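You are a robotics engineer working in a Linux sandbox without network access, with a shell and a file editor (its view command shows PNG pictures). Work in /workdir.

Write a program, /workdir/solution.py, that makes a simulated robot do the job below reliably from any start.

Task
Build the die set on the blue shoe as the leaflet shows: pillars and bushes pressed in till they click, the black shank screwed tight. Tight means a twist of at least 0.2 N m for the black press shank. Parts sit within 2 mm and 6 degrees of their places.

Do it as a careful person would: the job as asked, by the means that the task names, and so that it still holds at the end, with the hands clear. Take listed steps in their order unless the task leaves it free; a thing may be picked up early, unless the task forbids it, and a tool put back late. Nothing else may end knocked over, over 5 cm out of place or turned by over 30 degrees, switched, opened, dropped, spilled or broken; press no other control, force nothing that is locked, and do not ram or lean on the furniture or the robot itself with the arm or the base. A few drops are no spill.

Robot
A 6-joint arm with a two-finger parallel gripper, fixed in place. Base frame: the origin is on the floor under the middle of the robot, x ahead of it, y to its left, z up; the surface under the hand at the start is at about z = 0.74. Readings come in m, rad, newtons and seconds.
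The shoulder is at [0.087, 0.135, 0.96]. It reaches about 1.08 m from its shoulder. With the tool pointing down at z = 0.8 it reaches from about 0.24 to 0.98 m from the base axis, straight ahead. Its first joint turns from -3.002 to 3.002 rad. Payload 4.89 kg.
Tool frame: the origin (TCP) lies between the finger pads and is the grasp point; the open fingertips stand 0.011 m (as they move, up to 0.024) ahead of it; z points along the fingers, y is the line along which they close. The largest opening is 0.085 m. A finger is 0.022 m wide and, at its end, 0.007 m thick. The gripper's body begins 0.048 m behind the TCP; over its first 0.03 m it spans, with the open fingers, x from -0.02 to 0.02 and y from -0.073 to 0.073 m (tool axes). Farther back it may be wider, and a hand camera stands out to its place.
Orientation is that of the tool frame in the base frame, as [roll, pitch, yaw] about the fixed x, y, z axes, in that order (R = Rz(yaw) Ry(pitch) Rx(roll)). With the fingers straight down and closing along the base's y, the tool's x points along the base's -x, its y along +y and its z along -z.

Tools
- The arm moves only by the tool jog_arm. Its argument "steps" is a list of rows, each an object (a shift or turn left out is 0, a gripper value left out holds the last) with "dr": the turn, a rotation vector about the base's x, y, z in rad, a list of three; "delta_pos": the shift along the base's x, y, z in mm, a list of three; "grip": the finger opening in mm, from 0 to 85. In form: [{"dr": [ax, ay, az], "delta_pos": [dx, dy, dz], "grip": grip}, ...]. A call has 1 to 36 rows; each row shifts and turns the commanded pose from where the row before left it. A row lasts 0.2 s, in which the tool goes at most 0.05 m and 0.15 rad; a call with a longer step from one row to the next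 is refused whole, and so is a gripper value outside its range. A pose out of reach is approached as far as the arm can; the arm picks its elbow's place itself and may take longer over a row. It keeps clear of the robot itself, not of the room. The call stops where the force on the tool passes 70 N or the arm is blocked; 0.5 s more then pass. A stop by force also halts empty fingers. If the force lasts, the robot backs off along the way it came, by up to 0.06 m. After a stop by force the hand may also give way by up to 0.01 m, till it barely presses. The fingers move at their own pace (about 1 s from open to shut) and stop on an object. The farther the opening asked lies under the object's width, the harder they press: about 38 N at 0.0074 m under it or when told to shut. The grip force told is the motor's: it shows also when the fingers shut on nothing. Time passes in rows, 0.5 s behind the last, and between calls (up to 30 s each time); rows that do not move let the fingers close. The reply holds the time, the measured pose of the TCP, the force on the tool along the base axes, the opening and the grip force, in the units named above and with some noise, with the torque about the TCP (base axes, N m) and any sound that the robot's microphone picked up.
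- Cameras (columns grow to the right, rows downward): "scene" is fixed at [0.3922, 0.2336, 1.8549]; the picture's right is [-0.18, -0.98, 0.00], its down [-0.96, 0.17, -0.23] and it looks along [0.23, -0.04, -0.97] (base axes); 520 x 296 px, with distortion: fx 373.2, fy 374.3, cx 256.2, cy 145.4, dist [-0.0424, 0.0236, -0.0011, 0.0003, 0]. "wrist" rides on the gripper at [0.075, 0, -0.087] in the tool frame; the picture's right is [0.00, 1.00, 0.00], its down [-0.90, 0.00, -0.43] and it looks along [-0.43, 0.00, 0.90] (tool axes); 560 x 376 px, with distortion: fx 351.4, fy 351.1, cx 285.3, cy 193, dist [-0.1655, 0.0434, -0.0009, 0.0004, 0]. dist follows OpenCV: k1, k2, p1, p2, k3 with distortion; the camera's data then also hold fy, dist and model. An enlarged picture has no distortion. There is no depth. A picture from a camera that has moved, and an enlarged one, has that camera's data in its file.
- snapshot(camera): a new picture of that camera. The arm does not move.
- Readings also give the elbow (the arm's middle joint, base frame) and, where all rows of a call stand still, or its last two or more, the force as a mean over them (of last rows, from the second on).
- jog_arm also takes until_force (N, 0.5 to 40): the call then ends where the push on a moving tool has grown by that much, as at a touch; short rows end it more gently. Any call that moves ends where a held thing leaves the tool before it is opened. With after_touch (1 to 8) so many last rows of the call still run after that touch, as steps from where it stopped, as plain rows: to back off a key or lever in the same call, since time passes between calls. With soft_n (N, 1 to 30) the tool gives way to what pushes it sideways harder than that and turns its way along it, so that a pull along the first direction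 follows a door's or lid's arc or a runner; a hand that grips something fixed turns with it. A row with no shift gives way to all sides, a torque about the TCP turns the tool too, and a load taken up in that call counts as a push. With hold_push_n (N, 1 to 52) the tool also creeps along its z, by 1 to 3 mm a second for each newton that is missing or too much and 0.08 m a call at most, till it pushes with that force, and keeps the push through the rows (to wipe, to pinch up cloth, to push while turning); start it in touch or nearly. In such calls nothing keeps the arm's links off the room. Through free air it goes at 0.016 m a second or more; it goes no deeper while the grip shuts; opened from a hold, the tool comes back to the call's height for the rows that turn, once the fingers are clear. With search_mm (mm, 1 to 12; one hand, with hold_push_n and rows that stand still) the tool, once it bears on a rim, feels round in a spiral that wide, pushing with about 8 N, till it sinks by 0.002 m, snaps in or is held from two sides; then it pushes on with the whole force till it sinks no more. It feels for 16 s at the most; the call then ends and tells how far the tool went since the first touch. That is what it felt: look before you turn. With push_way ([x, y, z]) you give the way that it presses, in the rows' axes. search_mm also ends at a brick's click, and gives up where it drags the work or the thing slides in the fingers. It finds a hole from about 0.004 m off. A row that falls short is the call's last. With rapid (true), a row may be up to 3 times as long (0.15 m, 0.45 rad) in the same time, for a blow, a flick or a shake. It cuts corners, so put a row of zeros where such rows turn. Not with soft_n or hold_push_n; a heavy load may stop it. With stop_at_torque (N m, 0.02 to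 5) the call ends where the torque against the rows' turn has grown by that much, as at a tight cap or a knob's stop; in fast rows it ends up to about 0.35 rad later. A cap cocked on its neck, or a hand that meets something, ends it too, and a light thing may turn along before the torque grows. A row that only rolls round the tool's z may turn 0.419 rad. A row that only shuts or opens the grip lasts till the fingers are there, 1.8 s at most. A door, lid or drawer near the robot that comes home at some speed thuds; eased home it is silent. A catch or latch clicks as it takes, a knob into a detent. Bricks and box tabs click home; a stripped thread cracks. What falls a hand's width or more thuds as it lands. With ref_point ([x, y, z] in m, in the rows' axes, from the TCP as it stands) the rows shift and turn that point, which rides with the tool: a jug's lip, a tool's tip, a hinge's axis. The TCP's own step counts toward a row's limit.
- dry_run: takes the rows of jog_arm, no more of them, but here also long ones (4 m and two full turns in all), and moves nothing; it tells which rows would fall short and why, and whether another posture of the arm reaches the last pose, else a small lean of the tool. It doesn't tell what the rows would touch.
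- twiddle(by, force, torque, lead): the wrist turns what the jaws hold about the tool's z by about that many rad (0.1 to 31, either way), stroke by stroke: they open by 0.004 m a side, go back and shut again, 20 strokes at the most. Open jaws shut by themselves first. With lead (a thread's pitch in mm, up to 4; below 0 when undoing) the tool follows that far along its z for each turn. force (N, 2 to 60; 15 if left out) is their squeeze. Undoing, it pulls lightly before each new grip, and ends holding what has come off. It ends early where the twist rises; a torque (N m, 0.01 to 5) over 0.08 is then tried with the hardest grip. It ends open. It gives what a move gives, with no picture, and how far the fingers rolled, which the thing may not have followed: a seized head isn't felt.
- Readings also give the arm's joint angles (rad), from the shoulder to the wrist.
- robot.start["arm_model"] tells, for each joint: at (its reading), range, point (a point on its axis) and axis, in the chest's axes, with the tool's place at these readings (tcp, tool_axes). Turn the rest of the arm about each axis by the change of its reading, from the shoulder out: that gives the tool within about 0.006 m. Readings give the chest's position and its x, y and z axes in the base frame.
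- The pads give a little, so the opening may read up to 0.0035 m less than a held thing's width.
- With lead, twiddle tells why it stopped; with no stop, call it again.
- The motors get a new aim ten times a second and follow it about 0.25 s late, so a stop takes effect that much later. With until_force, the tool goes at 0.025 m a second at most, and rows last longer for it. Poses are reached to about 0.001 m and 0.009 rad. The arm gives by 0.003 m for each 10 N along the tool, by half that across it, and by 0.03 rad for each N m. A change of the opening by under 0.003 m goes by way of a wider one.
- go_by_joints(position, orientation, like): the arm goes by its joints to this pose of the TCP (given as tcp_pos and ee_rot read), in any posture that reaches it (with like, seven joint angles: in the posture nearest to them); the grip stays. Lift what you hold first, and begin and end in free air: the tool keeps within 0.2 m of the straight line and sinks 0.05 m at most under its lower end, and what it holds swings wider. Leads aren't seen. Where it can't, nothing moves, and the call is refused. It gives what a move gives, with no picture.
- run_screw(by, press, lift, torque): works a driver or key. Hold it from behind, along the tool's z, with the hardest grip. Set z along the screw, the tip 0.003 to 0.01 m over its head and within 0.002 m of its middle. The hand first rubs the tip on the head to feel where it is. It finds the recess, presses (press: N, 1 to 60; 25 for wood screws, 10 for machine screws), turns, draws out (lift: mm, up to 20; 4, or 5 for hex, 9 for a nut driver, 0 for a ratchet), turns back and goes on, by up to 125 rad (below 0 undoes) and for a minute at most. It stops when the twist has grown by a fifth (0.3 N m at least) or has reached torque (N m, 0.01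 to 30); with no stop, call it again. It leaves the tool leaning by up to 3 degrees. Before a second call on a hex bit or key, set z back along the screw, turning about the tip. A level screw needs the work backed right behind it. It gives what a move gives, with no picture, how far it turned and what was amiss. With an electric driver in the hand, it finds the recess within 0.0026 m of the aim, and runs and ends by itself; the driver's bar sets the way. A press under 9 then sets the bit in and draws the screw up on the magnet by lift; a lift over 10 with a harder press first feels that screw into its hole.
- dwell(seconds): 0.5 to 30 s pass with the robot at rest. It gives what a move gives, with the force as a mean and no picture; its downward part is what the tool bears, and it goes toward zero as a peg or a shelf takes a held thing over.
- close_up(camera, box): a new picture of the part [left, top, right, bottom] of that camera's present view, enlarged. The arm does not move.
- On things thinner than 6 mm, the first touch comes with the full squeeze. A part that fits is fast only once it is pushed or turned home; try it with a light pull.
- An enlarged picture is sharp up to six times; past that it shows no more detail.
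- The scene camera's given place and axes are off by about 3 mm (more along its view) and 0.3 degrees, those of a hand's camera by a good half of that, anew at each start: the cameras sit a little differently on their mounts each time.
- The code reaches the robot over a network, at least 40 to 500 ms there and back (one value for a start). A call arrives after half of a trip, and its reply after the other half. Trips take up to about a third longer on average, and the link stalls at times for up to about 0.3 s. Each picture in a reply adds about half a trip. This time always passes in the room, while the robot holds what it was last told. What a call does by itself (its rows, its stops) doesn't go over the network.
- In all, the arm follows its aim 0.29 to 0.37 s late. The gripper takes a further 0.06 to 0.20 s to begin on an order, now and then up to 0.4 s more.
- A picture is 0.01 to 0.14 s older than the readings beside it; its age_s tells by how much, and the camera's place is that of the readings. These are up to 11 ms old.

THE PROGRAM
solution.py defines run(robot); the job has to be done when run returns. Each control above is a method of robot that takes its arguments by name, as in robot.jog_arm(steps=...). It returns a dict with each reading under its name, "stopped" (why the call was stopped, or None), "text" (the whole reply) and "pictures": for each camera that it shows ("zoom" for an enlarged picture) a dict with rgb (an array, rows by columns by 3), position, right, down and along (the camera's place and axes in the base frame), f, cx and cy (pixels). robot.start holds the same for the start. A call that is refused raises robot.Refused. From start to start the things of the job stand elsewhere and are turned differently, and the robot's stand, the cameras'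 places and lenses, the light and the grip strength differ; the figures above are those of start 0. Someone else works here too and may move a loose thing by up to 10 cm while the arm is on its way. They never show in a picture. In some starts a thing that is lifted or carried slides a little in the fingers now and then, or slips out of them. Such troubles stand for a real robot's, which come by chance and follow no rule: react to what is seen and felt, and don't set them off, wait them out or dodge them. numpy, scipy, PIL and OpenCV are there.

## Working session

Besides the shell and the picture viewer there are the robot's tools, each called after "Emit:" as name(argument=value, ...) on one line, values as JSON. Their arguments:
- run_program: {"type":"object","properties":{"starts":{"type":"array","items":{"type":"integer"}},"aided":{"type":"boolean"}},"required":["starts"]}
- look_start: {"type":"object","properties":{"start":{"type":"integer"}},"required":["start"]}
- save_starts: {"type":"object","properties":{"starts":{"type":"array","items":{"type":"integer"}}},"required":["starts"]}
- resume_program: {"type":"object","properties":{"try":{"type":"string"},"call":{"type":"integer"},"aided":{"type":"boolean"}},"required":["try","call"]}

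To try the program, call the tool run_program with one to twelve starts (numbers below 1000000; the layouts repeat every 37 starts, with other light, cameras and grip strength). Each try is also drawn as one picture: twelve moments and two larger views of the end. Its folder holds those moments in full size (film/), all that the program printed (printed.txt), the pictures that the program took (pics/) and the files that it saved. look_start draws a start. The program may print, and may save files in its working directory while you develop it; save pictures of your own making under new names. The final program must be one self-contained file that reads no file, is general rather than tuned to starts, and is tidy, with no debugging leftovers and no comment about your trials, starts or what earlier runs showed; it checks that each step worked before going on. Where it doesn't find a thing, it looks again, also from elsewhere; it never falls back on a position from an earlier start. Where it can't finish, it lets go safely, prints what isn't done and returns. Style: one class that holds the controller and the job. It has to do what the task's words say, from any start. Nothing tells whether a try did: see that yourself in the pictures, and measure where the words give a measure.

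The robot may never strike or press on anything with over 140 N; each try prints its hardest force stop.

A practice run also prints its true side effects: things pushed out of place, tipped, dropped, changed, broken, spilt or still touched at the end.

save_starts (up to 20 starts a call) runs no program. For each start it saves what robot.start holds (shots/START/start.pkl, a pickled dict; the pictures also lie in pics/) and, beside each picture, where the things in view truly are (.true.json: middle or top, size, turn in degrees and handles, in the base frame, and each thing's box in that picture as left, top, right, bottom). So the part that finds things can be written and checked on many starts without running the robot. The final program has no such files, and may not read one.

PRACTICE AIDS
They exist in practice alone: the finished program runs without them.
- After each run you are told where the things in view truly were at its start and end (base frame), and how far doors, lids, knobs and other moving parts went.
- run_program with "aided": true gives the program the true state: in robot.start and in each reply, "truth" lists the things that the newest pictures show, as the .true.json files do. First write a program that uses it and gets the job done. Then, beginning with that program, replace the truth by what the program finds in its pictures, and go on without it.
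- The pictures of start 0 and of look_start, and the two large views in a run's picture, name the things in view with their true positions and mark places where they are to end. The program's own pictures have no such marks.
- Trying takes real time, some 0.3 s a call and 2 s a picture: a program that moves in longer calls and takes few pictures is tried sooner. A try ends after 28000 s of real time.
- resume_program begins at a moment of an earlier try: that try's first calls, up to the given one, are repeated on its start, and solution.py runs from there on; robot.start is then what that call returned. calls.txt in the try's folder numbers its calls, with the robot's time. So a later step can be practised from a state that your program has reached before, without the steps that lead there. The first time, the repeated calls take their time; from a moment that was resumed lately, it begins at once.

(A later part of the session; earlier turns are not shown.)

```bash
cd /workdir; cat src/a_head.py src/b_models.py; sed -n 1,240p src/d_class.py
```

```text
"""Builds the die set on the blue shoe, in the order of its leaflet.

Parts are found by matching edge models to the hand camera's pictures, measured again before each
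grasp and in the fingers, seated by feel and checked by eye. Lengths are in metres unless marked mm.
"""
import re
from collections import Counter
from contextlib import suppress
from functools import cache
from itertools import islice, product
from types import SimpleNamespace as Record

import cv2
import numpy as np
from scipy.ndimage import minimum_filter1d
from scipy.spatial.transform import Rotation

MM = 0.001
UP = np.array([0.0, 0.0, 1.0])
OVER = np.diag([-1.0, 1.0, -1.0])
TABLE = 0.74
STILL = {'delta_pos': [0, 0, 0]}
BLOCKED = 100.0
STEEPEST = 1.12


# Shapes in mm, each standing on z = 0. A turned part has an outline of (radius, z) corners and the
# rims of its bore; a plate has a size, a corner radius and holes (x, y, radius, chamfer).
PILLAR_HOLES = ((-66, 0), (66, 0))
DOWEL_HOLES = ((-34, -14), (34, 14))
PUNCH_HOLES = ((-14, 0), (14, 0))
SHAPES = {
    'pillar': dict(outline=((7, 0), (8, 1), (8, 111), (7, 112))),
    'dowel': dict(outline=((4.2, 0), (5, 0.8), (5, 43.2), (4.2, 44))),
    'insert': dict(outline=((7.1, 0), (8, 0.9), (8, 13.1), (7.1, 14)), bore=(4.2, 0.6)),
    'spring': dict(outline=((15.9, 0), (15.9, 48)), bore=(8.6, 0)),
    'bush': dict(outline=((10, 0), (11, 1), (11, 17), (14.5, 17), (14.5, 25.8), (13.9, 26.4)), bore=(8.3, 0.6)),
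    'punch': dict(outline=((3.5, 0), (4, 0.5), (4, 43), (6.4, 43), (6.4, 49.6), (6, 50))),
    'shank': dict(outline=((4, 0), (4, 9.5), (22, 9.5), (22, 14.3), (21, 15.3), (12.5, 15.3), (12.5, 51.5),
                           (10.7, 53.3))),
    'shoe': dict(size=(180, 90, 22), corner=6, holes=[(*p, 8.2, 1) for p in PILLAR_HOLES]
                 + [(*p, 5.2, 0.9) for p in DOWEL_HOLES] + [(*p, 5, 0.9) for p in PUNCH_HOLES]),
    'die': dict(size=(90, 50, 14), corner=3, holes=[(*p, 5.4, 1) for p in DOWEL_HOLES]
                + [(*p, 8.3, 0.9) for p in PUNCH_HOLES]),
    'stripper': dict(size=(90, 50, 12), corner=3, holes=[(*p, 5.4, 1) for p in DOWEL_HOLES]
                     + [(*p, 4.4, 0.9) for p in PUNCH_HOLES]),
    'top': dict(size=(172, 50, 18), corner=6, holes=[(*p, 11.2, 1) for p in PILLAR_HOLES]
                + [(*p, 6.8, 0.6) for p in PUNCH_HOLES] + [(0, 0, 4, 0.9)]),
    'rack': dict(size=(190, 60, 28), corner=3, holes=[]),
    'block': dict(size=(160, 60, 28), corner=3, holes=[]),
}
PLATES = tuple(kind for kind, shape in SHAPES.items() if 'size' in shape)
REVERSIBLE = ('pillar', 'dowel', 'insert', 'spring')
STANDS = ('rack', 'block')
RACKED = ('pillar', 'dowel', 'punch')
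RACK_FLOOR = 10 * MM

# The leaflet's steps. In mm: the height of the seated part's foot on its carrier, how far it travels
# from the rim to there, the height of the face that the fingers must stay above, the part's width
# between the fingers, and the height above its foot at which their tips hold it.
STEPS = {kind: Record(carrier=carrier, spots=spots, clicks=kind in ('pillar', 'bush'), **{
    name: size * MM for name, size in zip(('level', 'entry', 'face', 'width', 'hold'), sizes)})
    for kind, carrier, spots, *sizes in (
        ('pillar', 'shoe', PILLAR_HOLES, 4, 18, 22, 16, 82),
        ('dowel', 'shoe', DOWEL_HOLES, 10, 12, 22, 10, 24),
        ('die', 'shoe', ((0, 0),), 22, 32, 22, 50, 3),
        ('insert', 'shoe', PUNCH_HOLES, 22, 14, 36, 16, 6.5),
        ('stripper', 'shoe', ((0, 0),), 36, 18, 22, 50, 3),
        ('spring', 'shoe', PILLAR_HOLES, 22, 94, 22, 32, 28),
        ('bush', 'top', PILLAR_HOLES, 1.8, 16.2, 18, 29, 16),
        ('top', 'shoe', ((0, 0),), 72, 44, 22, 50, 3),
        ('punch', 'top', PUNCH_HOLES, -32, 50, 18, 13, 38),
        ('shank', 'top', ((0, 0),), 8.5, 9.5, 18, 25, 26))}

# The shank's thread: its pitch, the turn from where it takes to where the flange seats, and the twist asked for.
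PITCH_MM, THREAD, TIGHT = 1.25, 8 * np.pi, 0.2

# The stretch of bench that is searched: its corner, the size of a cell, and the cells along x and y.
CORNER, CELL, CELLS = np.array([0.32, -0.76]), 1.5 * MM, (560, 960)


class Setback(Exception):
    """A step did not work out; the message says what was seen or felt."""


class Impasse(Exception):
    """The job can't go on."""


class DieSetBuilder:
    """Holds the arm's controller, what is known of the bench, and the job.

    A part's frame is given in that of what carries it: the tool, another part or (carrier None) the
    room. It is None while the part's place isn't known; last is then where it went missing.
    """

    def __init__(self, robot):
        self.robot = robot
        self.clicks = self.loosened = 0
        self.read(robot.start)
        self.aim = self.tool
        self.home = self.tool
        model = robot.start['arm_model']
        joints, axes = np.array(model['point']), np.array(model['axis'])
        links = np.linalg.norm(np.cross(np.diff(joints, axis=0), axes[1]), axis=1)
        self.arm = Record(base=joints[0] + robot.start['chest position'], offset=(joints[6] - joints[0]) @ axes[1],
                          upper=links[2], fore=links[3], hand=(model['tcp'] - joints[5]) @ axes[6],
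                          wrist=np.linalg.norm(np.cross(joints[6] - joints[5], axes[6])))
        kinds = ['shoe', *STANDS] + [kind for kind, step in STEPS.items() for _ in step.spots]
        self.parts = [Record(kind=kind, frame=None, carrier=None, last=None, examined=[]) for kind in kinds]
        self.held = None
        self.mountings = []
        self.mount_error = np.zeros(6)
        self.calibrated = False
        self.lens = self.view_of(robot.start['pictures']['wrist'])
        self.clutter = np.zeros(CELLS)
        self.blobs = self.fixtures = None
        self.front, self.wall = 0.6, 0.47
        self.doubted = []
        self.fumbled = []
        self.surveys = 0

    # ---------------------------------------------------------------- what is where

    def root_of(self, part):
        return part if part.carrier is None else self.root_of(part.carrier)

    def family(self, part):
        """A part and all that has been seated on it."""
        return [part] + [member for other in self.parts if other.carrier is part for member in self.family(other)]

    def offset_of(self, member, part):
        return np.eye(4) if member is part else self.offset_of(member.carrier, part) @ member.frame

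    def frame_of(self, part):
        root = self.root_of(part)
        return (self.tool if root is self.held else np.eye(4)) @ root.frame @ self.offset_of(part, root)

    def resting(self):
        """The parts that are known to stand somewhere on the bench."""
        return [part for part in self.parts
                if self.root_of(part).frame is not None and self.root_of(part) is not self.held]

    def missing(self):
        return [part for part in self.parts if part.frame is None and part.kind not in STANDS]

    def lose(self, part):
        part.last, part.examined = middle_of(part.kind, self.frame_of(part)), []
        part.frame, part.carrier = None, None
        self.held = None if part is self.held else self.held

    def count_loose(self, part, rise):
        """Notes that a part is not seated after all, but stands this much higher."""
        part.frame, part.carrier = raised(self.frame_of(part), rise), None

    def points_of(self, part):
        return apply(self.frame_of(part), skin_of(part.kind))

    def laid(self, part, rotation, spot=(0, 0), floor=0.0, yaw=0.0):
        """The frame of a part in this rotation whose middle is over a spot and whose lowest point is on a floor."""
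        frame = pose(rotation=turn(UP * yaw) @ rotation) @ pose(-UP * height_of(part.kind) / 2)
        lowest = min(apply(frame @ self.offset_of(member, part), skin_of(member.kind))[:, 2].min()
                     for member in self.family(part))
        return pose((*spot[:2], floor - lowest)) @ frame

    def bodies(self, parts):
        return [(self.frame_of(part), solids(part.kind)) for part in parts]

    def overhang(self, plate, spot):
        """How far a spot lies outside a plate, seen from above."""
        return distance_to(self.bodies([plate]), np.array([[*spot[:2], self.frame_of(plate)[2, 3] + MM]]))[0]

    def load(self, tool):
        """The kinds and frames of what the hand holds, were it at this pose."""
        return [(member.kind, tool @ self.held.frame @ self.offset_of(member, self.held))
                for member in (self.family(self.held) if self.held else ())]

    # ---------------------------------------------------------------- moving

    def read(self, reply):
        self.reply = reply  #D
        self.tool = pose(reply['tcp_pos'], Rotation.from_euler('xyz', reply['ee_rot']).as_matrix())
        self.force = np.array(reply.get('mean force', reply['force']))
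        self.opening = reply['opening']
        self.moment, self.grip_force = np.array(reply['moment']), reply['grip_force']
        heard = ' '.join(re.findall('heard:.*', reply['text']))
        self.note('HEARD', heard, quiet=not heard)  #D
        self.clicks += 'snap' in heard or 'click' in heard
        self.loosened += 'pop' in heard
        return reply

    def posture(self, tool):
        """The arm's heading for a pose of the tool, whether it gets there, and points along its last links."""
        arm = self.arm
        wrist = tool[:3, 3] - arm.hand * tool[:3, 2] - arm.base
        heading = np.arctan2(wrist[1], wrist[0]) - np.arcsin(min(1.0, arm.offset / np.hypot(*wrist[:2])))
        across = np.array([-np.sin(heading), np.cos(heading), 0])
        link = unit(np.cross(tool[:3, 2], across))
        joint = wrist - arm.wrist * link
        end = joint - arm.offset * across
        stretch = np.linalg.norm(end)
        along = (arm.upper ** 2 - arm.fore ** 2 + stretch ** 2) / (2 * stretch)
        elbow = (end * along + np.cross(end, across) * np.sqrt(max(arm.upper ** 2 - along ** 2, 0))) / stretch
        spine = [np.linspace(*ends) for ends in ((wrist, joint, 4), (joint + 0.02 * across, end, 6), (end, elbow, 12))]
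        roll = np.arctan2(tool[:3, 1] @ link, -tool[:3, 0] @ link)
        return Record(heading=heading, spine=np.vstack(spine) + arm.base,
                      reached=0.25 < stretch < arm.upper + arm.fore - 0.008 and abs(roll) < 2.88)

    def path(self, start, end, step):
        """Poses along the straight way from start to end, rolling the way that the last joint can."""
        yaws = []
        for tool in (start, end):
            heading = self.posture(tool).heading
            yaws.append(heading + wrap(np.arctan2(-tool[0, 1], tool[1, 1]) - heading))
        first, last = (turn(-UP * yaw) @ tool[:3, :3] for yaw, tool in zip(yaws, (start, end)))
        tilt, shift, roll = turn_of(last @ first.T), end[:3, 3] - start[:3, 3], yaws[1] - yaws[0]
        count = int(np.ceil(max(np.linalg.norm(shift) / step, (abs(roll) + np.linalg.norm(tilt)) / 0.145, 1)))
        return [pose(start[:3, 3] + share * shift, turn(UP * (yaws[0] + share * roll)) @ turn(share * tilt) @ first)
                for share in np.arange(1, count + 1) / count]

    def jog(self, rows, **options):
        """Runs rows as they are. Where the call may have moved the aim, it is taken from the readings."""
        reply = self.read(self.robot.jog_arm(steps=rows, **options))
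        if reply['stopped'] or 'hold_push_n' in options:
            self.aim = raised(self.tool, -self.force[2] * 0.3 * MM)
        return reply

    def glide(self, *goals, step=0.045, grip=None, rest=0, **options):
        """Moves through the goals in straight lines and tells whether it got there unhindered."""
        rows = []
        for goal in goals:
            for following in self.path(self.aim, goal, step):
                rows.append({'delta_pos': ((following[:3, 3] - self.aim[:3, 3]) / MM).tolist(),
                             'dr': turn_of(following[:3, :3] @ self.aim[:3, :3].T).tolist()})
                self.aim = following
        rows += [STILL] * rest
        if grip is not None:
            rows[0] = dict(rows[0], grip=grip / MM)
        return not any(self.jog(rows[k:k + 36], **options)['stopped'] for k in range(0, len(rows), 36))

    def set_grip(self, opening):
        self.jog([{'grip': min(opening / MM, 85)}])

    def push_down(self, force, shifts=np.zeros((8, 3)), **options):
        """Bears down with a force, while making the shifts."""
        rows = [{'delta_pos': (shift / MM).tolist()} for shift in shifts]
        self.jog(rows, hold_push_n=force, push_way=[0, 0, -1], **options)

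    def settle(self, goal, point=(0, 0, 0), within=0.35 * MM):
        """Corrects the aim till a point that rides with the tool is where it would be at the goal.
        The joints stick and slip, so it asks for less with each attempt."""
        for leeway in np.linspace(1, 2, 10):
            miss = apply(goal, point) - apply(self.tool, point)
            twist = turn_of(goal[:3, :3] @ self.tool[:3, :3].T)
            if max(np.hypot(*miss[:2]) / within, abs(miss[2]) / (0.8 * MM), np.linalg.norm(twist) / 0.006) < leeway:
                break
            twist *= np.linalg.norm(twist) > 0.004
            shift = np.clip(miss - np.cross(twist, self.tool[:3, :3] @ point), -3 * MM, 3 * MM)
            gain = 0.8 if np.linalg.norm(miss) > 1.5 * MM else 0.6
            self.glide(pose(self.aim[:3, 3] + gain * shift, turn(gain * twist) @ self.aim[:3, :3]))

    def crowding(self, points, margins, scale, parts, target=None):
        """A cost for how near points come to the parts and to the clutter. It is BLOCKED where they touch
        the bench or a part; the target may be approached freely."""
        bottoms = points[:, 2] - margins - TABLE
        cost = BLOCKED * (bottoms.min() < 0.7 * MM)
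        for part in parts:
            frame = self.frame_of(part)
            extent = np.hypot(radius_of(part.kind), height_of(part.kind)) + 4 * scale
            near = ((points - frame[:3, 3]) ** 2).sum(1) < (extent + margins) ** 2
            if near.any():
                gap = (distance_to([(frame, solids(part.kind))], points[near]) - margins[near]).min()
                cost += BLOCKED * (gap < 0.7 * MM) + np.exp(-max(gap, 0) / scale) * (self.root_of(part) is not target)
        return cost + 10 * np.sqrt(np.mean(bottoms < self.clutter[cells_of(points)]))

    def hazard(self, tool, opening, scale=6 * MM, target=None, loaded=False):
        """The cost of having the arm at a pose, with what it holds if loaded."""
        posture = self.posture(tool)
        if not posture.reached:
            return BLOCKED
        points, margins = hand_points(round(opening / MM))
        cargo = [apply(frame, skin_of(kind)) for kind, frame in self.load(tool) if loaded]
        points = np.vstack([posture.spine, apply(tool, points), *cargo])
        margins = np.r_[np.full(len(posture.spine), 0.05), margins]
        return self.crowding(points, np.pad(margins, (0, len(points) - len(margins))), scale, self.resting(), target)

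    def lifted(self, tool, level, straight):
        """A pose taken straight up, or back along the fingers, till hand and load are this high over the bench."""
        points = [apply(tool, hand_points(0)[0])] + [apply(frame, skin_of(kind)) for kind, frame in self.load(tool)]
        rise = max(0.0, TABLE + level - np.vstack(points)[:, 2].min())
        return raised(tool, rise) if straight else backed(tool, -rise / tool[2, 2])

    def travel(self, goal, grip=None):
        """Goes to a pose by the lowest of several routes that keeps clear of things."""
        routes = [(0.0, [goal])] if np.linalg.norm(goal[:3, 3] - self.aim[:3, 3]) < 0.09 else []
        levels = (0.15, 0.2) if self.missing() else (0.04, 0.07, 0.1, 0.15, 0.2)
        for level, straight, inward in product(levels, (True, False), (False, True)):
            ends = [self.lifted(tool, level, straight) for tool in (self.aim, goal)]
            inner = [pose((min(0.0, 0.78 - tool[0, 3]), 0, 0)) @ tool for tool in ends if inward]
            if (straight or max(map(tilt_of, ends)) > 0.1) and (not inward or max(tool[0, 3] for tool in ends) > 0.8):
                routes.append((8 * level + 0.2 * inward + 0.1 * straight, [ends[0], *inner, ends[1], goal]))

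        def risk(route):
            poses = [tool for ends in zip([self.aim] + route, route) for tool in self.path(*ends, 0.025)]
            costs = [self.hazard(tool, max(self.opening, grip or 0), 10 * MM, loaded=True) for tool in poses[:-1]]
            return min(sum(min(cost, 30) for cost in costs), 80 + sum(costs) / 1000)
        route, cost = cheapest(routes, risk)
        self.note('travel', len(route), cost, quiet=cost < 4)  #D
        if not self.glide(*[tool for tool, before in zip(route, [None] + route)
                            if before is None or not np.allclose(tool, before)], grip=grip, rest=1):
            self.say('hindered')  #D
            self.check_grip()
            raise Setback('the arm was stopped on its way')

    # ---------------------------------------------------------------- seeing

    def view_of(self, picture):
        """A picture with its camera. The camera's place is steadier than one reading, so it sets the tool's."""
        axes = Rotation.from_matrix(np.c_[picture['right'], picture['down'], picture['along']]).as_matrix()
```

```bash
cd /workdir; cat src/e_survey.py
```

```text
    # ---------------------------------------------------------------- finding

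    def flatten(self, view):
        """A view as it falls on the bench: its colours, its edges as double-angle vectors, and where it shows."""
        camera = self.camera(view)
        eye, size = camera[:3, 3], 520
        corner = (eye + camera[:3, 2] * (TABLE - eye[2]) / camera[2, 2])[:2] - size / 2 * CELL
        points = np.dstack([*(np.indices((size, size)) * CELL + corner[:, None, None]), np.full((size, size), TABLE)])
        pixels, coarse = self.project(view, points).astype(np.float32), points[2::4, 2::4].reshape(-1, 3)

        def covered(bodies, grow):
            return np.kron(hidden(bodies, coarse, eye, grow).reshape(size // 4, -1), np.ones((4, 4), bool))
        shown = ((pixels > 2) & (pixels < view.size - 3)).all(2) & ~covered(view.fingers + view.load, 2.5 * MM)
        image = cv2.remap(view.image, pixels, None, cv2.INTER_LINEAR, borderMode=cv2.BORDER_REPLICATE)
        strength, angle = thin_edges(image, 0.6)
        field = np.dstack([np.cos(2 * angle), np.sin(2 * angle)]) * strength[..., None]
        field = 2 * cv2.GaussianBlur(field, (0, 0), 0.8)
        field *= shown[..., None] / np.maximum(np.linalg.norm(field, axis=2, keepdims=True), 1)
        return Record(eye=eye, corner=corner, shown=shown, covered=covered, busy=thin_edges(image, 0.9)[0] > 0.7,
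                      layers=np.dstack([field, shown]).astype(np.float32))

    def stack(self, flats, height, corner=CORNER, cells=CELLS):
        """The sum of flattened views over cells of the bench, each brought up to a height."""
        total = 0
        for flat in flats:
            scale = (flat.eye[2] - TABLE) / (flat.eye[2] - TABLE - height)
            x, y = (flat.eye[:2] + scale * (corner - flat.eye[:2]) - flat.corner) / CELL
            total = total + cv2.warpAffine(flat.layers, np.array([[scale, 0, y], [0, scale, x]]), cells[::-1],
                                           flags=cv2.INTER_LINEAR | cv2.WARP_INVERSE_MAP)
        return total

    def map_clutter(self, flats):
        """Heights over the bench up to which something that is not a known part may stand."""
        def disc(diameter):
            return cv2.getStructuringElement(cv2.MORPH_ELLIPSE, (int(diameter / CELL) | 1,) * 2)
        carvers = []
        for flat in flats:
            busy = flat.busy & flat.shown & ~flat.covered(self.bodies(self.resting()), 7 * MM)
            busy = cv2.dilate(cv2.morphologyEx(busy.astype(np.uint8), cv2.MORPH_CLOSE, disc(0.05)), disc(0.005))
            layers = np.dstack([flat.shown & (busy == 0), flat.shown]).astype(np.float32)
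            carvers.append(Record(eye=flat.eye, corner=flat.corner, layers=layers))
        heights, standing = np.zeros(CELLS), self.stack(carvers, 0.0)[..., 1] > 0.5
        for height in np.arange(0.0075, 0.27, 0.015):
            bare, shown = np.moveaxis(self.stack(carvers, height), 2, 0)
            standing &= bare <= 0.3 * shown
            heights += 0.015 * standing
        self.clutter = cv2.dilate(cv2.morphologyEx(heights, cv2.MORPH_OPEN, disc(0.011)), disc(0.016))
        self.blobs = (self.clutter > 0).astype(np.uint8)
        # A plain wall shows no edges, so one is assumed a little to the left of everything that was ever found.
        self.wall = max([self.wall] + [self.frame_of(part)[1, 3] + 0.052 for part in self.resting()])
        self.clutter[:, int((self.wall - CORNER[1]) / CELL):] = 1.0

    def is_fixture(self, point):
        """Whether a point lies in clutter that was there while all parts were accounted for."""
        return self.fixtures is not None and self.fixtures[cells_of(point)]

    def plan_view(self, part, rest):
        """Points and tangents of the edges that a part and all that is seated on it show from straight above."""
        eye, found = UP * 5, []
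        members = [(member.kind, rest @ self.offset_of(member, part)) for member in self.family(part)]
        for kind, frame in members:
            points, tangents = edges(kind, apply(inverse(frame), eye), CELL, False)
            points, tangents = apply(frame, points), tangents @ frame[:3, :3].T
            others = [(other, solids(name)) for name, other in members if other is not frame]
            shown = (np.abs(tangents[:, 2]) < 0.7) & ~hidden(others, points, eye, -0.3 * MM)
            found.append((points[shown], tangents[shown]))
        return tuple(np.vstack(column) for column in zip(*found))

    def candidates(self, flats, part, rest, floor, support, count):
        """The frames in which a part that rests in this way, on the support if any, fits the edges best."""
        rest = self.laid(part, rest)
        points, tangents = self.plan_view(part, rest)
        levels = np.round((points[:, 2] + floor) / (2 * MM)) * 2 * MM
        if abs(rest[2, 2]) < 0.99:
            levels[:] = np.median(levels)
        reach = np.hypot(points[:, 0], points[:, 1]).max()
        half, corner, cells = int(reach / CELL) + 2, CORNER, CELLS
        if support is not None:
            cells = (2 * (int(radius_of(support.kind) / CELL) + half),) * 2
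            corner = self.frame_of(support)[:2, 3] - np.multiply(cells, CELL / 2)
        fields = {level: self.stack(flats, level, corner, cells) for level in np.unique(levels)}
        fields = {level: total[..., :2] / (total[..., 2:] + 0.7) for level, total in fields.items()}
        best, yaws = np.zeros(cells, np.float32), np.zeros(cells)
        for yaw in headings(part.kind, rest, 2.5 * CELL / reach):
            spots = np.rint(apply(upright(0, 0, 0, yaw), points)[:, :2] / CELL).astype(int) + half
            angles = -2 * (yaw + np.arctan2(tangents[:, 1], tangents[:, 0]))
            vectors, score = np.c_[np.cos(angles), np.sin(angles)] / len(points), 0
            for level, field in fields.items():
                kernel = np.zeros((2 * half + 1, 2 * half + 1, 2), np.float32)
                np.add.at(kernel, tuple(spots[levels == level].T), vectors[levels == level])
                score = score + np.pad(cv2.matchTemplate(field, kernel, cv2.TM_CCORR), half)
            yaws[score > best] = yaw
            best = np.maximum(best, score)
        found = []
        while len(found) < count and best.max() > 0.16:
            cell = np.unravel_index(best.argmax(), cells)
            spot = corner + np.multiply(cell, CELL)
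            cv2.circle(best, (int(cell[1]), int(cell[0])), int(max(0.008, reach / 3) / CELL), 0, -1)
            frame = upright(*spot, TABLE + floor, yaws[cell]) @ rest
            if self.vacant(part, frame) and (support is None or self.overhang(support, spot) < 6 * MM):
                found.append(frame)
        return found

    def vacant(self, part, frame):
        """Whether the upper core of a shape in this frame stays out of the parts already found."""
        points = apply(frame, skin_of(part.kind) * (0.7, 0.7, 0.8) + 0.1 * UP * height_of(part.kind))
        points = points[points[:, 2] >= np.percentile(points[:, 2], 70)]
        return distance_to(self.bodies(self.resting()), points).min() > -0.5 * MM

    def confirm(self, views, part, frame):
        """Fits a part near a frame in the views that show it best; gives the quality and the frame."""
        part.frame = frame
        sights = self.sights(views, part, [part])
        counts = np.array([self.points_shown([sight], frame) for sight in sights])
        views = [views[k] for k in np.argsort(-counts)[:4] if counts[k] >= max(12, counts.max() / 2)]
        sights, place, part.frame = self.sights(views, part), self.slider(part, frame), None
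        turns = part.kind in PLATES or abs(frame[2, 2]) < 0.99
        spread = (2 * MM, 2 * MM, 1e-6, 0.05 if turns else 1e-6)
        values, quality = self.polish(sights, place, np.zeros(4), spread, (3, 2, 1.2), fewest=12)
        doubts = sum(kind == part.kind and np.linalg.norm(spot - frame[:3, 3]) < 6 * MM for kind, spot in self.doubted)
        doubts += (len(views) < 2) + 2 * self.is_fixture(frame[:3, 3])
        return quality - 0.08 * doubts - oddness(part.kind, frame), place(values)

    def floors(self, kind, plates):
        """The heights over the bench at which a kind may stand on each of the plates, or in a hole of it."""
        found = []
        for plate in plates:
            top = self.frame_of(plate)[2, 3] + height_of(plate.kind) - TABLE
            found.append((top, plate))
            if kind == 'shank':
                found.append((top - STEPS[kind].entry, plate))
            elif kind in RACKED and plate.kind in STANDS:
                found.append((RACK_FLOOR, plate))
        return found

    def identify(self, views, flats, parts, least=0.5):
        """Looks for the parts whose places aren't known, as they usually stand: upright on the bench or in a stand."""
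        options, stands = [], [part for part in self.resting() if part.kind in STANDS]
        for kind, part in {part.kind: part for part in parts if part.frame is None}.items():
            floors = [(0.0, None)] + [(RACK_FLOOR, stand) for stand in stands if kind in RACKED]
            sides = 2 if kind in PLATES and part.last is not None else 1
            for rest, (floor, stand) in product(rests(kind)[:sides], floors):
                frames = self.candidates(flats, part, rest, floor, stand, 2 if kind in PLATES else 5)
                options += [(*self.confirm(views, part, frame), kind) for frame in frames]
        for quality, frame, kind in best_first(options):
            part = next((part for part in parts if part.kind == kind and part.frame is None), None)
            self.note('  found' if part and quality > least else '  other', kind, frame[:3, 3] / MM, quality, quiet=quality < 0.42 or not self.vacant(Record(kind=kind), frame) or not part)  #D
            if part is not None and quality > least and self.vacant(part, frame):
                part.frame = frame

    def leads(self, views, flats, part):
        """Spots at which a missing part may be, the likeliest first: blobs that nothing explains, rough matches
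        in any rest on the bench or on a plate, and the surroundings of where it went missing. A spot that was
        examined in vain drops back by as much as the best match there fell short."""
        kind, found = part.kind, []
        fresh = self.blobs if self.fixtures is None else self.blobs * ~self.fixtures
        _, _, stats, centres = cv2.connectedComponentsWithStats(fresh)
        for (*_, width, length, area), centre in zip(stats[1:], centres[1:]):
            if area > 60:
                misfit = abs(np.log(max(width, length) * CELL / (2 * reach_of(kind) + 0.015)))
                found.append((0.62 - 0.3 * misfit, CORNER + centre[::-1] * CELL))
        plates = [other for other in self.resting() if other.kind in PLATES and kind not in PLATES]
        for rest, (floor, plate) in product(rests(kind), [(0.0, None)] + self.floors(kind, plates)):
            for frame in self.candidates(flats, part, rest, floor, plate, 1 if plate else 8):
                quality, frame = self.confirm(views, part, frame)
                found.append((quality, middle_of(kind, frame)[:2]))
        if part.last is not None:
            found += [(0.3, part.last[:2] + offset) for offset in product(0.035 * np.arange(-2, 3), repeat=2)]
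            found = [(rank - min(np.linalg.norm(spot - part.last[:2]), 0.15), spot) for rank, spot in found]
        found = [(rank - sum(shortfall for other, shortfall in part.examined if np.linalg.norm(spot - other) < 0.015),
                  spot) for rank, spot in found]
        spots = []
        for rank, spot in best_first(found):
            if np.hypot(*spot) < 1.1 and all(np.linalg.norm(spot - other) > 0.015 for other in spots):
                spots.append(spot)
                self.note('  lead', spot / MM, rank, quiet=len(spots) > 5)  #D
        return spots

    def fits_near(self, part, views, spot, floors, leaning):
        """Qualities and frames of a missing part's best fits near a spot, as it may rest or lean on the floors."""
        kind, reach, sights = part.kind, reach_of(part.kind), self.sights(views, part)
        unhidden = [Record(**{**vars(sight), 'others': []}) for sight in sights]
        slack = 0.8 * MM + reach / 50
        step, give, rough, fits = 2.5 * slack / reach, 2 * MM if leaning else 1e-6, [], []
        for floor, rotation in product(floors, leanings(kind, step) if leaning else rests(kind)):
            for yaw in headings(kind, rotation, step):
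                place = self.slider(part, self.laid(part, rotation, spot, TABLE + floor, yaw))
                values, score = self.search(unhidden, place, np.zeros(2), [(0.022, 1.5 * slack)] * 2, slack)
                rough.append((score, place(values)))
        spread = np.array([2 * MM, 2 * MM, give, 2 * MM / reach, give / reach, give / reach])
        for frame in islice((frame for _, frame in best_first(rough) if self.vacant(part, frame)), 8):
            place = self.slider(part, frame)
            values, quality = self.polish(sights, place, np.zeros(6), spread, (6, 5, 4, 3, 2, 1.5, 1))
            shown, whole = (self.points_shown(group, place(values)) for group in (sights, unhidden))
            quality *= min(1, 2 * shown / max(whole, 1))
            fits.append((quality - 0.04 * leaning - oddness(kind, frame), place(values)))
        best = max(fits, key=lambda fit: fit[0], default=(0, np.eye(4)))  #D
        self.note('examine', kind, spot[:2] / MM, 'lean' if leaning else 'rest', best[0], middle_of(kind, best[1]) / MM, np.degrees(np.arccos(best[1][2, 2].round(6))), views=views * int(best[0] > 0.3), sights=sights, frame=best[1])  #D
        return fits

    def look_round(self, part, spot):
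        """Pictures a spot from two sides, and gives the qualities and frames of a missing part's fits there."""
        reach, views = reach_of(part.kind), []
        plates = [other for other in self.resting() if other.kind in PLATES and self.overhang(other, spot) < 0.02]
        floors = {0.0} | {round(floor, 4) for floor, _ in self.floors(part.kind, plates)}
        area = np.vstack([ring(*spot[:2], TABLE + floor + MM, radius, 0.01)[0]
                          for floor, radius in product((0, max(floors)), (reach / 2, reach + 0.015))])
        for _ in range(2):
            self.go_to_see(area, unlike=self.aim if views else None)
            views.append(self.look(area))
            self.mark_known(views[-1])
        fits = [(0.0, None)] + self.fits_near(part, views, spot, floors, leaning=False)
        if best_first(fits)[0][0] <= 0.5:
            fits += self.fits_near(part, views, spot, floors, leaning=True)
        return fits

    def examine(self, part, spot, least=0.42):
        """Looks for a missing part at a spot, and once more where it only roughly matches off to one side.
        Tells whether it matches with the least quality asked."""
        quality, frame = best_first(self.look_round(part, spot))[0]
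        if 0.3 < quality < 0.5 and np.linalg.norm(middle_of(part.kind, frame)[:2] - spot[:2]) > 0.018:
            quality, frame = best_first([(quality, frame)] + self.look_round(part, middle_of(part.kind, frame)))[0]
        part.examined.append((spot[:2], max(least - quality, 0.0)))
        part.frame = frame if quality > least else None
        return part.frame is not None

    def mark_known(self, view):
        """Marks the edges of the known parts in a view, so that they aren't taken for those of another."""
        outlines = [self.outline(self.sights([view], part, [part])[0], self.frame_of(part)) for part in self.resting()]
        for outline in outlines:
            for pixel, normal in zip(outline.pixels, outline.normals):
                ends = np.rint(pixel + np.outer((-4, 4), normal[::-1] * (1, -1))).astype(int)
                cv2.line(view.known, *ends.tolist(), 1, 5)

    def tour(self):
        """Pictures of the whole bench; each tour takes them from other places than the one before."""
        odd, views = self.surveys % 2, []
        self.surveys += 1
        across = np.linspace(-0.47, 0.27, 5) if odd else np.linspace(-0.55, 0.33, 6)
        for row, (x, lean) in enumerate(((0.53, -0.05), (0.67, 0.05), (0.8, 0.2)) if odd else
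                                        ((0.5, -0.15), (0.65, -0.1), (0.8, 0.0))):
            for y in across[::1 if row % 2 else -1]:
                spot = np.array([x, y]) * min(1, 0.86 / np.hypot(x, y))
                yaw = np.interp(y, (-0.55, -0.3, 0.1, 0.33), (-0.6, 0, 0, 1.0))
                tool = pose((*spot, TABLE + 0.28), tool_rotation(yaw, lean))
                self.travel(tool, grip=None if self.held else 0)
                views.append(self.look())
        return views

    def survey(self, rounds):
        """Looks over the bench: checks the loose things that are known, finds the rest and maps the clutter.
        The more rounds have failed, the more leads it follows and the less it asks of a match."""
        views, shoe = self.tour(), self.parts[0]
        loose = [part for part in self.parts if part.carrier is None and part is not self.held]
        if not self.calibrated:
            flats = [self.flatten(view) for view in views]
            # The views disagree till the camera is calibrated, so that step is left to judge the match.
            self.identify(views, flats, [shoe], least=0.2)
            self.map_clutter(flats)
            if shoe.frame is None or not self.calibrate(shoe):
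                return
        for part in loose:
            known = part.frame
            if known is not None:
                quality, frame = self.confirm(views, part, known)
                moved = np.linalg.norm(frame[:3, 3] - known[:3, 3]) > 1.5 * MM
                part.frame = frame if moved else known
                if quality < 0.35:
                    self.lose(part)
                self.note('  lost', part.kind, quality, quiet=quality >= 0.35)  #D
        flats = [self.flatten(view) for view in views]
        self.identify(views, flats, [part for part in loose if part.kind in PLATES])
        self.identify(views, flats, [part for part in loose if part.kind not in PLATES])
        self.map_clutter(flats)
        self.draw_map()  #D
        if self.fixtures is None and not self.missing():
            self.fixtures = cv2.dilate(self.blobs, np.ones((9, 9))) > 0
        for part in self.missing():
            for spot in self.leads(views, flats, part)[:3 + 3 * rounds]:
                with suppress(Setback):
                    if self.examine(part, spot, 0.42 - 0.03 * rounds):
                        self.map_clutter(flats)
                        break

    def take_stock(self):
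        """Looks for all missing parts: first where they went missing, then all over the bench."""
        for part in self.missing():
            if part.last is not None:
                with suppress(Setback):
                    self.examine(part, part.last)
        for rounds in range(3):
            if self.missing():
                self.survey(rounds)
        for part in self.missing():
            part.last = None

    def find(self, kind, loose=True):
        """The nearest part of a kind, after looking for it again if need be."""
        for again in (False, True):
            if again:
                self.take_stock()
            known = [part for part in self.resting() if part.kind == kind and (part.carrier is None or not loose)]
            if known:
                return min(known, key=lambda part: np.linalg.norm(self.frame_of(part)[:2, 3]))
        raise Impasse(f'no {kind} is to be seen')

    def remeasure(self, part, handy=None):
        """Measures a loose part from close by, from another side if need be. Tells whether it was there."""
        unlike = None
        for _ in range(2):
            self.go_to_see(self.top_edges(part), handy, unlike)
            frame, quality = self.measure(part, [self.look(self.points_of(part))], 7 * MM)
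            if quality > 0.38:
                # The shoe's place is known from several sides, so a small difference is the single view's.
                corners = apply(frame, skin_of(part.kind)) - apply(part.frame, skin_of(part.kind))
                if part.kind != 'shoe' or np.abs(corners).max() > 0.8 * MM:
                    part.frame = frame
                return True
            unlike = self.aim
        return False

    def locate(self, part, handy=None):
        """Measures a loose part, and gives it up for missing if it isn't there."""
        if not self.remeasure(part, handy):
            self.doubted.append((part.kind, part.frame[:3, 3]))
            self.lose(part)
            raise Setback(f'the {part.kind} is not where it was seen')

    def expect(self, part):
        """A last look before the hand closes in: a part that shows well enough has to be where it was measured."""
        view, frame = self.look(self.points_of(part)), self.frame_of(part)
        sights = self.sights([view], part)
        place = self.slider(part, frame)
        quality = self.polish(sights, place, np.zeros(4), (MM, MM, MM, 0.01), (6, 4, 3, 2, 1.5, 1))[1]
        self.note('expect', part.kind, quality, self.points_shown(sights, frame), views=[view], sights=sights, frame=frame, quiet=quality > 0.45)  #D
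        if quality < 0.22 and self.points_shown(sights, frame) > 60:
            raise Setback(f'the {part.kind} has been moved')
```

```bash
cd /workdir; sed -n 1,330p src/f_job.py
```

```text
    # ---------------------------------------------------------------- handling

    def approach_cost(self, tool, opening, target=None):
        """The hazard of coming to a pose along the fingers."""
        worst = 0
        for distance in (0, 0.04, 0.08):
            if worst < BLOCKED:
                worst = max(worst, self.hazard(backed(tool, distance), opening, target=target))
        return worst

    def resting_cost(self, part, in_hand):
        """A cost for how far from upright a part that lies like this in the hand would have to be set down."""
        width, costs = STEPS[part.kind].width, [6.0]
        points, margins = hand_points(round(width / MM) + 14)
        for rest, spin in product(rests(part.kind), (0, np.pi)):
            tool = setting(self.laid(part, rest, floor=TABLE) @ upright(0, 0, 0, spin), in_hand, width)
            if tilt_of(tool) < STEEPEST and (apply(tool, points)[:, 2] - margins).min() > TABLE + 0.7 * MM:
                costs.append(3 * (1 - rest[2, 2]))
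        return min(costs)

    def plan_grasp(self, part, seatable):
        """The best way to take hold of a part: so that it is seatable, or else can be set down the most upright."""
        kind, step, frame = part.kind, STEPS[part.kind], self.frame_of(part)
        standing, options = kind in PLATES or is_upright(frame), []
        frames = [frame] + [overturned(kind, frame)] * (kind in REVERSIBLE and not standing)
        for frame, spin in product(frames, (0, np.pi) if kind in PLATES else np.arange(24) * np.pi / 12):
            based = frame @ upright(0, 0, 0, spin)
            for pitch in np.arange(-26, 27) * 0.1 if abs(based[2, 1]) < (0.5 if kind in PLATES else 0.14) else ():
                axes = based[:3, :3] @ tool_rotation(0, pitch)
                if tilt_of(axes) > 0.87:
                    continue
                cost = 3 * (pitch ** 2 + tilt_of(axes) ** 2) + 0.04 * angle_between(axes, self.aim)
                for more, hold in holds(kind, pitch, None if standing else axes[2, ::2]):
                    tool = based @ inverse(in_fingers(kind, *hold))
                    if lowest_tip(tool, step.width) > TABLE + 1.5 * MM:
                        options += [(cost + more + 0.1 * (14 - play),
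                                     Record(tool=tool, hold=hold, frame=based, opening=step.width + play * MM))
                                    for play in (14, 8, 5)]
        costs = {}

        def surcharge(grasp):
            cost = self.approach_cost(grasp.tool, grasp.opening, part)
            if cost >= BLOCKED or not self.posture(raised(grasp.tool, 0.03)).reached:
                return BLOCKED
            key = tuple(grasp.hold.round(4))
            if key not in costs:
                in_hand = in_fingers(kind, *grasp.hold)
                costs[key] = 0 if seatable(in_hand) else 4 + self.resting_cost(part, in_hand)
            return cost + costs[key] + sum(np.linalg.norm(tool[:3, 3] - grasp.tool[:3, 3]) < 6 * MM
                                           and angle_between(tool, grasp.tool) < 0.4 for tool in self.fumbled)
        grasp, cost = cheapest(options, surcharge)
        self.note('grasp', kind, cost, grasp and grasp.hold / MM, grasp and grasp.opening / MM, quiet=cost < 0.5)  #D
        return grasp

    def pick(self, part, seatable=lambda in_hand: False):
        """Takes a part and lifts it clear. Tells whether there was a way to take hold of it."""
        kind, step = part.kind, STEPS[part.kind]
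        height = height_of(kind) - step.hold
        grasp = self.plan_grasp(part, seatable)
        self.locate(part, grasp and backed(grasp.tool, height + 0.07))
        grasp = self.plan_grasp(part, seatable)
        if grasp is None:
            return False
        self.travel(backed(grasp.tool, height + 0.04), grip=grasp.opening)
        self.glide(backed(grasp.tool, height + 0.012), step=0.015)
        part.frame = grasp.frame
        self.expect(part)
        self.fumbled.append(grasp.tool)
        if self.glide(grasp.tool, step=0.005, until_force=10):
            self.settle(grasp.tool, within=0.7 * MM)
            self.set_grip(0)
        self.say('gripped')  #D
        if abs(self.opening - step.width) > 3.5 * MM or self.grip_force < 10:
            self.set_grip(grasp.opening)
            self.lose(part)
            raise Setback(f'the fingers did not close on the {kind}')
        self.fumbled.pop()
        view = self.look(self.points_of(part), 4 * MM)
        frame, measured = self.measure(part, [view], 2 * MM)
        local = inverse(self.tool) @ (frame if measured > 0.48 else grasp.frame)
        x, _, z = apply(local, UP * step.hold)
        part.hold = np.array([x, z, np.arctan2(-local[0, 2], -local[2, 2])])
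        self.held, part.frame, part.misses = part, in_fingers(kind, *part.hold), 0
        part.seen, quality = self.fit_hold(view, part.hold)
        self.note('ref', (part.seen - part.hold) / MM, measured, quality, 'hold', part.hold / MM)  #D
        if quality > measured + 0.2 and self.differs(part.seen, part.hold):
            part.hold, part.frame = part.seen, in_fingers(kind, *part.seen)
        self.lift_clear()
        self.check_hold()
        return True

    def lift_clear(self):
        """Lifts the held part straight up till it is free of whatever it stood in or round."""
        rise = next((rise for rise in np.arange(0.024, 0.12, 0.008)
                     if self.hazard(raised(self.aim, rise), self.opening, loaded=True) < BLOCKED), 0.024)
        self.glide(raised(self.aim, rise + 0.008), step=0.008)

    def fit_hold(self, view, hold, freedom=1.0, spans=()):
        """Fits the held part's place between the pads to a picture, after searches over the spans if any."""
        sights = self.sights([view], self.held)

        def place(values):
            return self.tool @ pose((0, values[3], 0)) @ in_fingers(self.held.kind, *values[:3])
        values = np.r_[hold, 0.0]
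        for span in spans:
            ranges = [(span / 2, span / 10), (span, span / 10), (25 * span, 3 * span), (0, 1)]
            values = self.search(sights, place, values, ranges, span / 14)[0]
        spread = np.r_[np.multiply((0.7 * MM, 3 * MM, 0.03), freedom), 0.3 * MM]
        values, quality = self.polish(sights, place, values, spread, (4, 3, 2, 1.5, 1) if freedom == 1 else (1.5, 1))
        return values[:3], quality

    def differs(self, seen, hold):
        """Whether a fit of the held part differs from a hold by more than its noise, which is large for a coil."""
        noise = np.array([0.5 * MM, 0.8 * MM, 0.03]) * (5 if self.held.kind == 'spring' else 1)
        return (np.abs(seen - hold) > noise).any()

    def check_grip(self):
        part = self.held
        if part and abs(self.opening - STEPS[part.kind].width) > 3.5 * MM:
            self.note('lost at', self.opening / MM)  #D
            self.lose(part)
            # Shut fingers could cage the part behind their pads and carry it along unseen.
            self.set_grip(STEPS[part.kind].width + 8 * MM)
            raise Setback(f'the {part.kind} has slipped out of the fingers')

    def check_hold(self):
        """Makes sure that the part is still in the fingers, and follows it if it has slid."""
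        self.check_grip()
        part = self.held
        view = self.look(self.points_of(part))
        if self.points_shown(self.sights([view], part), self.frame_of(part)) < 30:
            return
        unmoved = self.fit_hold(view, part.seen, freedom=0.03)[1]
        seen, quality = self.fit_hold(view, part.seen)
        if quality < 0.6:
            farther = self.fit_hold(view, part.seen, spans=(14 * MM, 4 * MM))
            seen, quality = farther if farther[1] > quality + 0.08 else (seen, quality)
        slid = quality > max(0.38, unmoved + 0.15) and self.differs(seen, part.seen)
        self.note('SLID' if slid else 'hold', part.kind, (seen - part.seen) / MM, unmoved, quality, views=[view], sights=self.sights([view], part), frame=self.tool @ in_fingers(part.kind, *seen), quiet=not slid and unmoved > 0.45)  #D
        if slid:
            part.hold, part.seen = part.hold + seen - part.seen, seen
            part.frame = in_fingers(part.kind, *part.hold)

    def let_go(self, opening, frame, carrier=None):
        """Takes the load off the held part, opens and backs away; the part is then taken to be in this frame."""
        if np.linalg.norm(self.force) > 4:
            self.glide(self.tool)
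        self.set_grip(opening)
        part, self.held = self.held, None
        part.frame, part.carrier = frame, carrier
        self.withdraw(height_of(part.kind) - STEPS[part.kind].hold + 0.03)

    def withdraw(self, distance):
        self.glide(backed(self.aim, 0.01), backed(self.aim, distance), step=0.02)

    def free_spots(self, kind):
        """Places within easy reach where a part would stand well apart from everything else."""
        grid = product(np.arange(self.front, 0.85, 0.02), np.arange(-0.5, 0.5, 0.02))
        spots = np.array([(x, y, TABLE + 5 * MM) for x, y in grid if 0.55 < np.hypot(x, y) < 0.85])
        gaps = cv2.distanceTransform((self.clutter == 0).astype(np.uint8), cv2.DIST_L2, 5) * CELL
        gaps = np.minimum(gaps[cells_of(spots)], distance_to(self.bodies(self.resting()), spots)) - radius_of(kind)
        costs = 30 * np.maximum(0.07 - gaps, 0) + np.linalg.norm(spots - self.tool[:3, 3], axis=1)
        return [(costs[k], spots[k]) for k in np.argsort(costs)[:12] if gaps[k] > 5 * MM]

    def set_down(self):
        """Puts the held part on a free spot: upright if the hand can turn it that far, or else with its top towards
        the robot, from where the next grasp is easiest."""
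        part, options = self.held, []
        opening = STEPS[part.kind].width + 14 * MM
        for (cost, spot), rest, spin, yaw in product(self.free_spots(part.kind), rests(part.kind), (0, np.pi),
                                                     np.arange(12) * np.pi / 6):
            frame = self.laid(part, rest, spot, TABLE, yaw) @ upright(0, 0, 0, spin)
            tool = setting(frame, part.frame, self.opening)
            if tilt_of(tool) < STEEPEST:
                cost += 6 * (1 - rest[2, 2]) + 0.05 * angle_between(tool, self.aim) + frame[:2, 2] @ unit(spot[:2])
                options.append((cost, Record(frame=frame, tool=tool)))
        plan = cheapest(options, lambda plan: max(self.approach_cost(plan.tool, opening),
                                                  self.hazard(raised(plan.tool, 0.03), opening)))[0]
        if plan is None:
            raise Setback(f'there is no free spot for the {part.kind}')
        self.travel(raised(plan.tool, 0.02))
        self.check_hold()
        near = raised(setting(plan.frame, part.frame, self.opening), 4 * MM)
        self.glide(near, step=0.008)
        self.settle(near, part.frame[:3, 3], within=MM)
        self.glide(raised(self.aim, -12 * MM), step=0.001, until_force=2.5)
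        self.check_grip()
        self.say('set down')  #D
        self.let_go(opening, plan.frame)

    def touch_poses(self, point, opening):
        """Poses, with costs, in which the fingertips bear on a point from above."""
        options = []
        for yaw, lean in product(np.arange(12) * np.pi / 6, (0, 0.2, 0.4, 0.55, 0.7)):
            rotation = tool_rotation(yaw, lean)
            tool = pose(point - rotation @ (11 * MM * (lean > 0), 0, fingertip(opening)), rotation)
            options.append((6 * lean ** 2 + 0.04 * angle_between(tool, self.aim), tool))
        return options

    def touch(self, tool, opening, force, proud=0.0):
        """Comes down with the fingertips on something that may stand this proud of a pose, and presses on it."""
        self.travel(raised(tool, proud + 0.025), grip=opening)
        self.glide(raised(tool, proud + 0.012), step=0.01)
        self.settle(raised(tool, proud + 0.012), within=0.7 * MM)
        self.glide(raised(self.aim, -proud - 0.016), step=0.004, until_force=4)
        self.bear_down(force)

    def bear_down(self, force):
        for _ in range(4):
            self.push_down(force)
            if self.force[2] > force / 2:
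                break

    def drag(self, part):
        """Slides a part that can't be gripped where it lies to a nearer and freer place, with a fingertip on it."""
        middle, points, options = middle_of(part.kind, part.frame), self.points_of(part) + 3 * MM * UP, []
        opening, force = (20 * MM, 14) if part.kind in PLATES else (0.0, 5)
        others = [other for other in self.resting() if self.root_of(other) is not part]
        line = middle + np.outer(np.arange(0, 0.06, 0.2 * MM), UP)
        crown = line[distance_to(self.bodies([part]), line) < 0][-1]
        least = np.clip(distance_to(self.bodies(others), points).min(), -MM, 8 * MM) - MM
        for heading, distance in product(np.arange(16) * np.pi / 8, (0.04, 0.08, 0.12, 0.16)):
            way = np.array([np.cos(heading), np.sin(heading), 0])
            x, y, _ = middle + distance * way
            swept = np.vstack([points + step * way for step in np.arange(0, distance + MM, 0.01)])
            if x > self.front and np.hypot(x, y) < 0.95 and distance_to(self.bodies(others), swept).min() > least:
                cost = (40 * max(0.0, np.hypot(x, y) - 0.9) + 4 * distance
                        + self.crowding(swept, np.zeros(len(swept)), 1, [])
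                        + 3 * self.crowding(points + distance * way, np.zeros(len(points)), 0.02, others))
                options += [(cost + more, (tool, distance * way))
                            for more, tool in self.touch_poses(crown + opening / 2 * way, opening)]

        def hazard(plan):
            tool, shift = plan
            return max(self.hazard(pose(share * shift + rise * UP) @ tool, opening, target=part)
                       for share, rise in ((0, 0.025), (0, 3 * MM), (0.5, 0), (1, 0)))
        plan = cheapest(options, hazard)[0]
        if plan is None:
            raise Setback(f'the {part.kind} can neither be gripped nor slid')
        self.touch(plan[0], opening, force)
        self.say('touch')  #D
        count = int(np.linalg.norm(plan[1]) / (6 * MM))
        self.push_down(force, [plan[1] / count] * count)
        self.say('dragged')  #D
        part.frame = pose(plan[1]) @ part.frame
        self.glide(raised(self.tool, 0.04), step=0.02)
        self.lose(part)
        self.find_strays()

    def move_aside(self, part):
        if self.pick(part):
            self.set_down()
        else:
            self.drag(part)

    def neighbours(self, part, within):
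        """The loose parts of the job that come within a distance of a part, the nearest first."""
        body = self.bodies([part])
        gaps = [(distance_to(body, self.points_of(other)).min(), other) for other in self.resting()
                if other.carrier is None and other.kind in STEPS and other is not self.root_of(part)]
        return [other for gap, other in sorted(gaps, key=lambda pair: pair[0]) if gap < within]

    def lying_on(self, part):
        """The loose parts that rest on a plate, or on what is seated on it."""
        if part.kind not in PLATES:
            return []
        foot = part.frame[2, 3]
        return [other for member in self.family(part) for other in self.neighbours(member, 3 * MM)
                if self.points_of(other)[:, 2].max() > foot + height_of(part.kind)
                and (other.kind not in PLATES or other.frame[2, 3] > foot + 2 * MM)]

    def make_room(self, part):
        """Deals with a part that the fingers can't get at: takes its nearest neighbour away, or slides it."""
        near = [other for other in self.neighbours(part, 0.03) if other.kind not in PLATES or part.kind not in PLATES]
        if near and np.hypot(*part.frame[:2, 3]) < 0.95 and self.pick(near[0]):
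            self.set_down()
        else:
            self.drag(part)

    # ---------------------------------------------------------------- the job

    def plan_seat(self, kind, carrier, spot, in_hand):
        """How to seat a part that lies like this in the hand; None if it can't be seated so."""
        step, base, options = STEPS[kind], self.frame_of(carrier), []
        if kind == 'shank' and (in_hand[2, 2] > -0.997 or abs(in_hand[0, 3]) > 3 * MM):
            return None
        spins = (0, np.pi) if kind in PLATES else np.arange(24) * np.pi / 12
        for spin, play, sooner in product(spins, (14, 8), (0, 4 * MM) if kind == 'spring' else (0,)):
            slot = upright(*np.multiply(spot, MM), step.level, spin)
            tool = base @ slot @ inverse(in_hand)
            short = sooner + max(0.0, base[2, 3] + step.face + MM - lowest_tip(tool, step.width))
            if (tilt_of(tool) < 0.92 and short < step.entry - 3 * MM
                    and self.posture(raised(tool, step.entry + 0.025)).reached):
                roll = abs(wrap(yaw_of(tool) - np.pi - self.posture(tool).heading))
                detour = roll if kind == 'shank' else 0.04 * angle_between(tool, self.aim)
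                plan = Record(slot=slot, short=short, tool=raised(tool, short), opening=step.width + play * MM)
                options.append((0.1 * (14 - play) + 30 * short + 2 * (sooner > 0) + detour, plan))
        return cheapest(options, lambda plan: max(self.approach_cost(plan.tool, plan.opening),
                                                  self.hazard(raised(plan.tool, 0.03), plan.opening)))[0]

    def take(self, kind, carrier, spot):
        """Gets a part of this kind into the fingers in such a way that it can be seated."""
        def seatable(in_hand):
            return self.plan_seat(kind, carrier, spot, in_hand) is not None
        for _ in range(8):
            if self.held and self.held.kind == kind and self.held.misses < 2 and seatable(self.held.frame):
                return
            if self.held:
                self.set_down()
            part = self.find(kind)
            hindrances = [other for other in self.lying_on(self.root_of(carrier)) + self.lying_on(part)
                          if other is not part]
            if hindrances:
                self.move_aside(hindrances[0])
            elif carrier.kind in STEPS and not is_upright(self.frame_of(carrier)):
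                self.move_aside(carrier)
            elif not self.pick(part, seatable):
                self.make_room(part)
        raise Setback(f'the {kind} cannot be taken in a way that lets it be seated')

    def offer(self, carrier, spot):
        """Brings the held part to just above its place. Gives the plan for seating it."""
        part, step = self.held, STEPS[self.held.kind]

        def plan_now():
            plan = self.plan_seat(part.kind, carrier, spot, part.frame)
            if plan is None:
                raise Setback(f'the {part.kind} cannot be seated as it lies in the fingers')
            return plan
```

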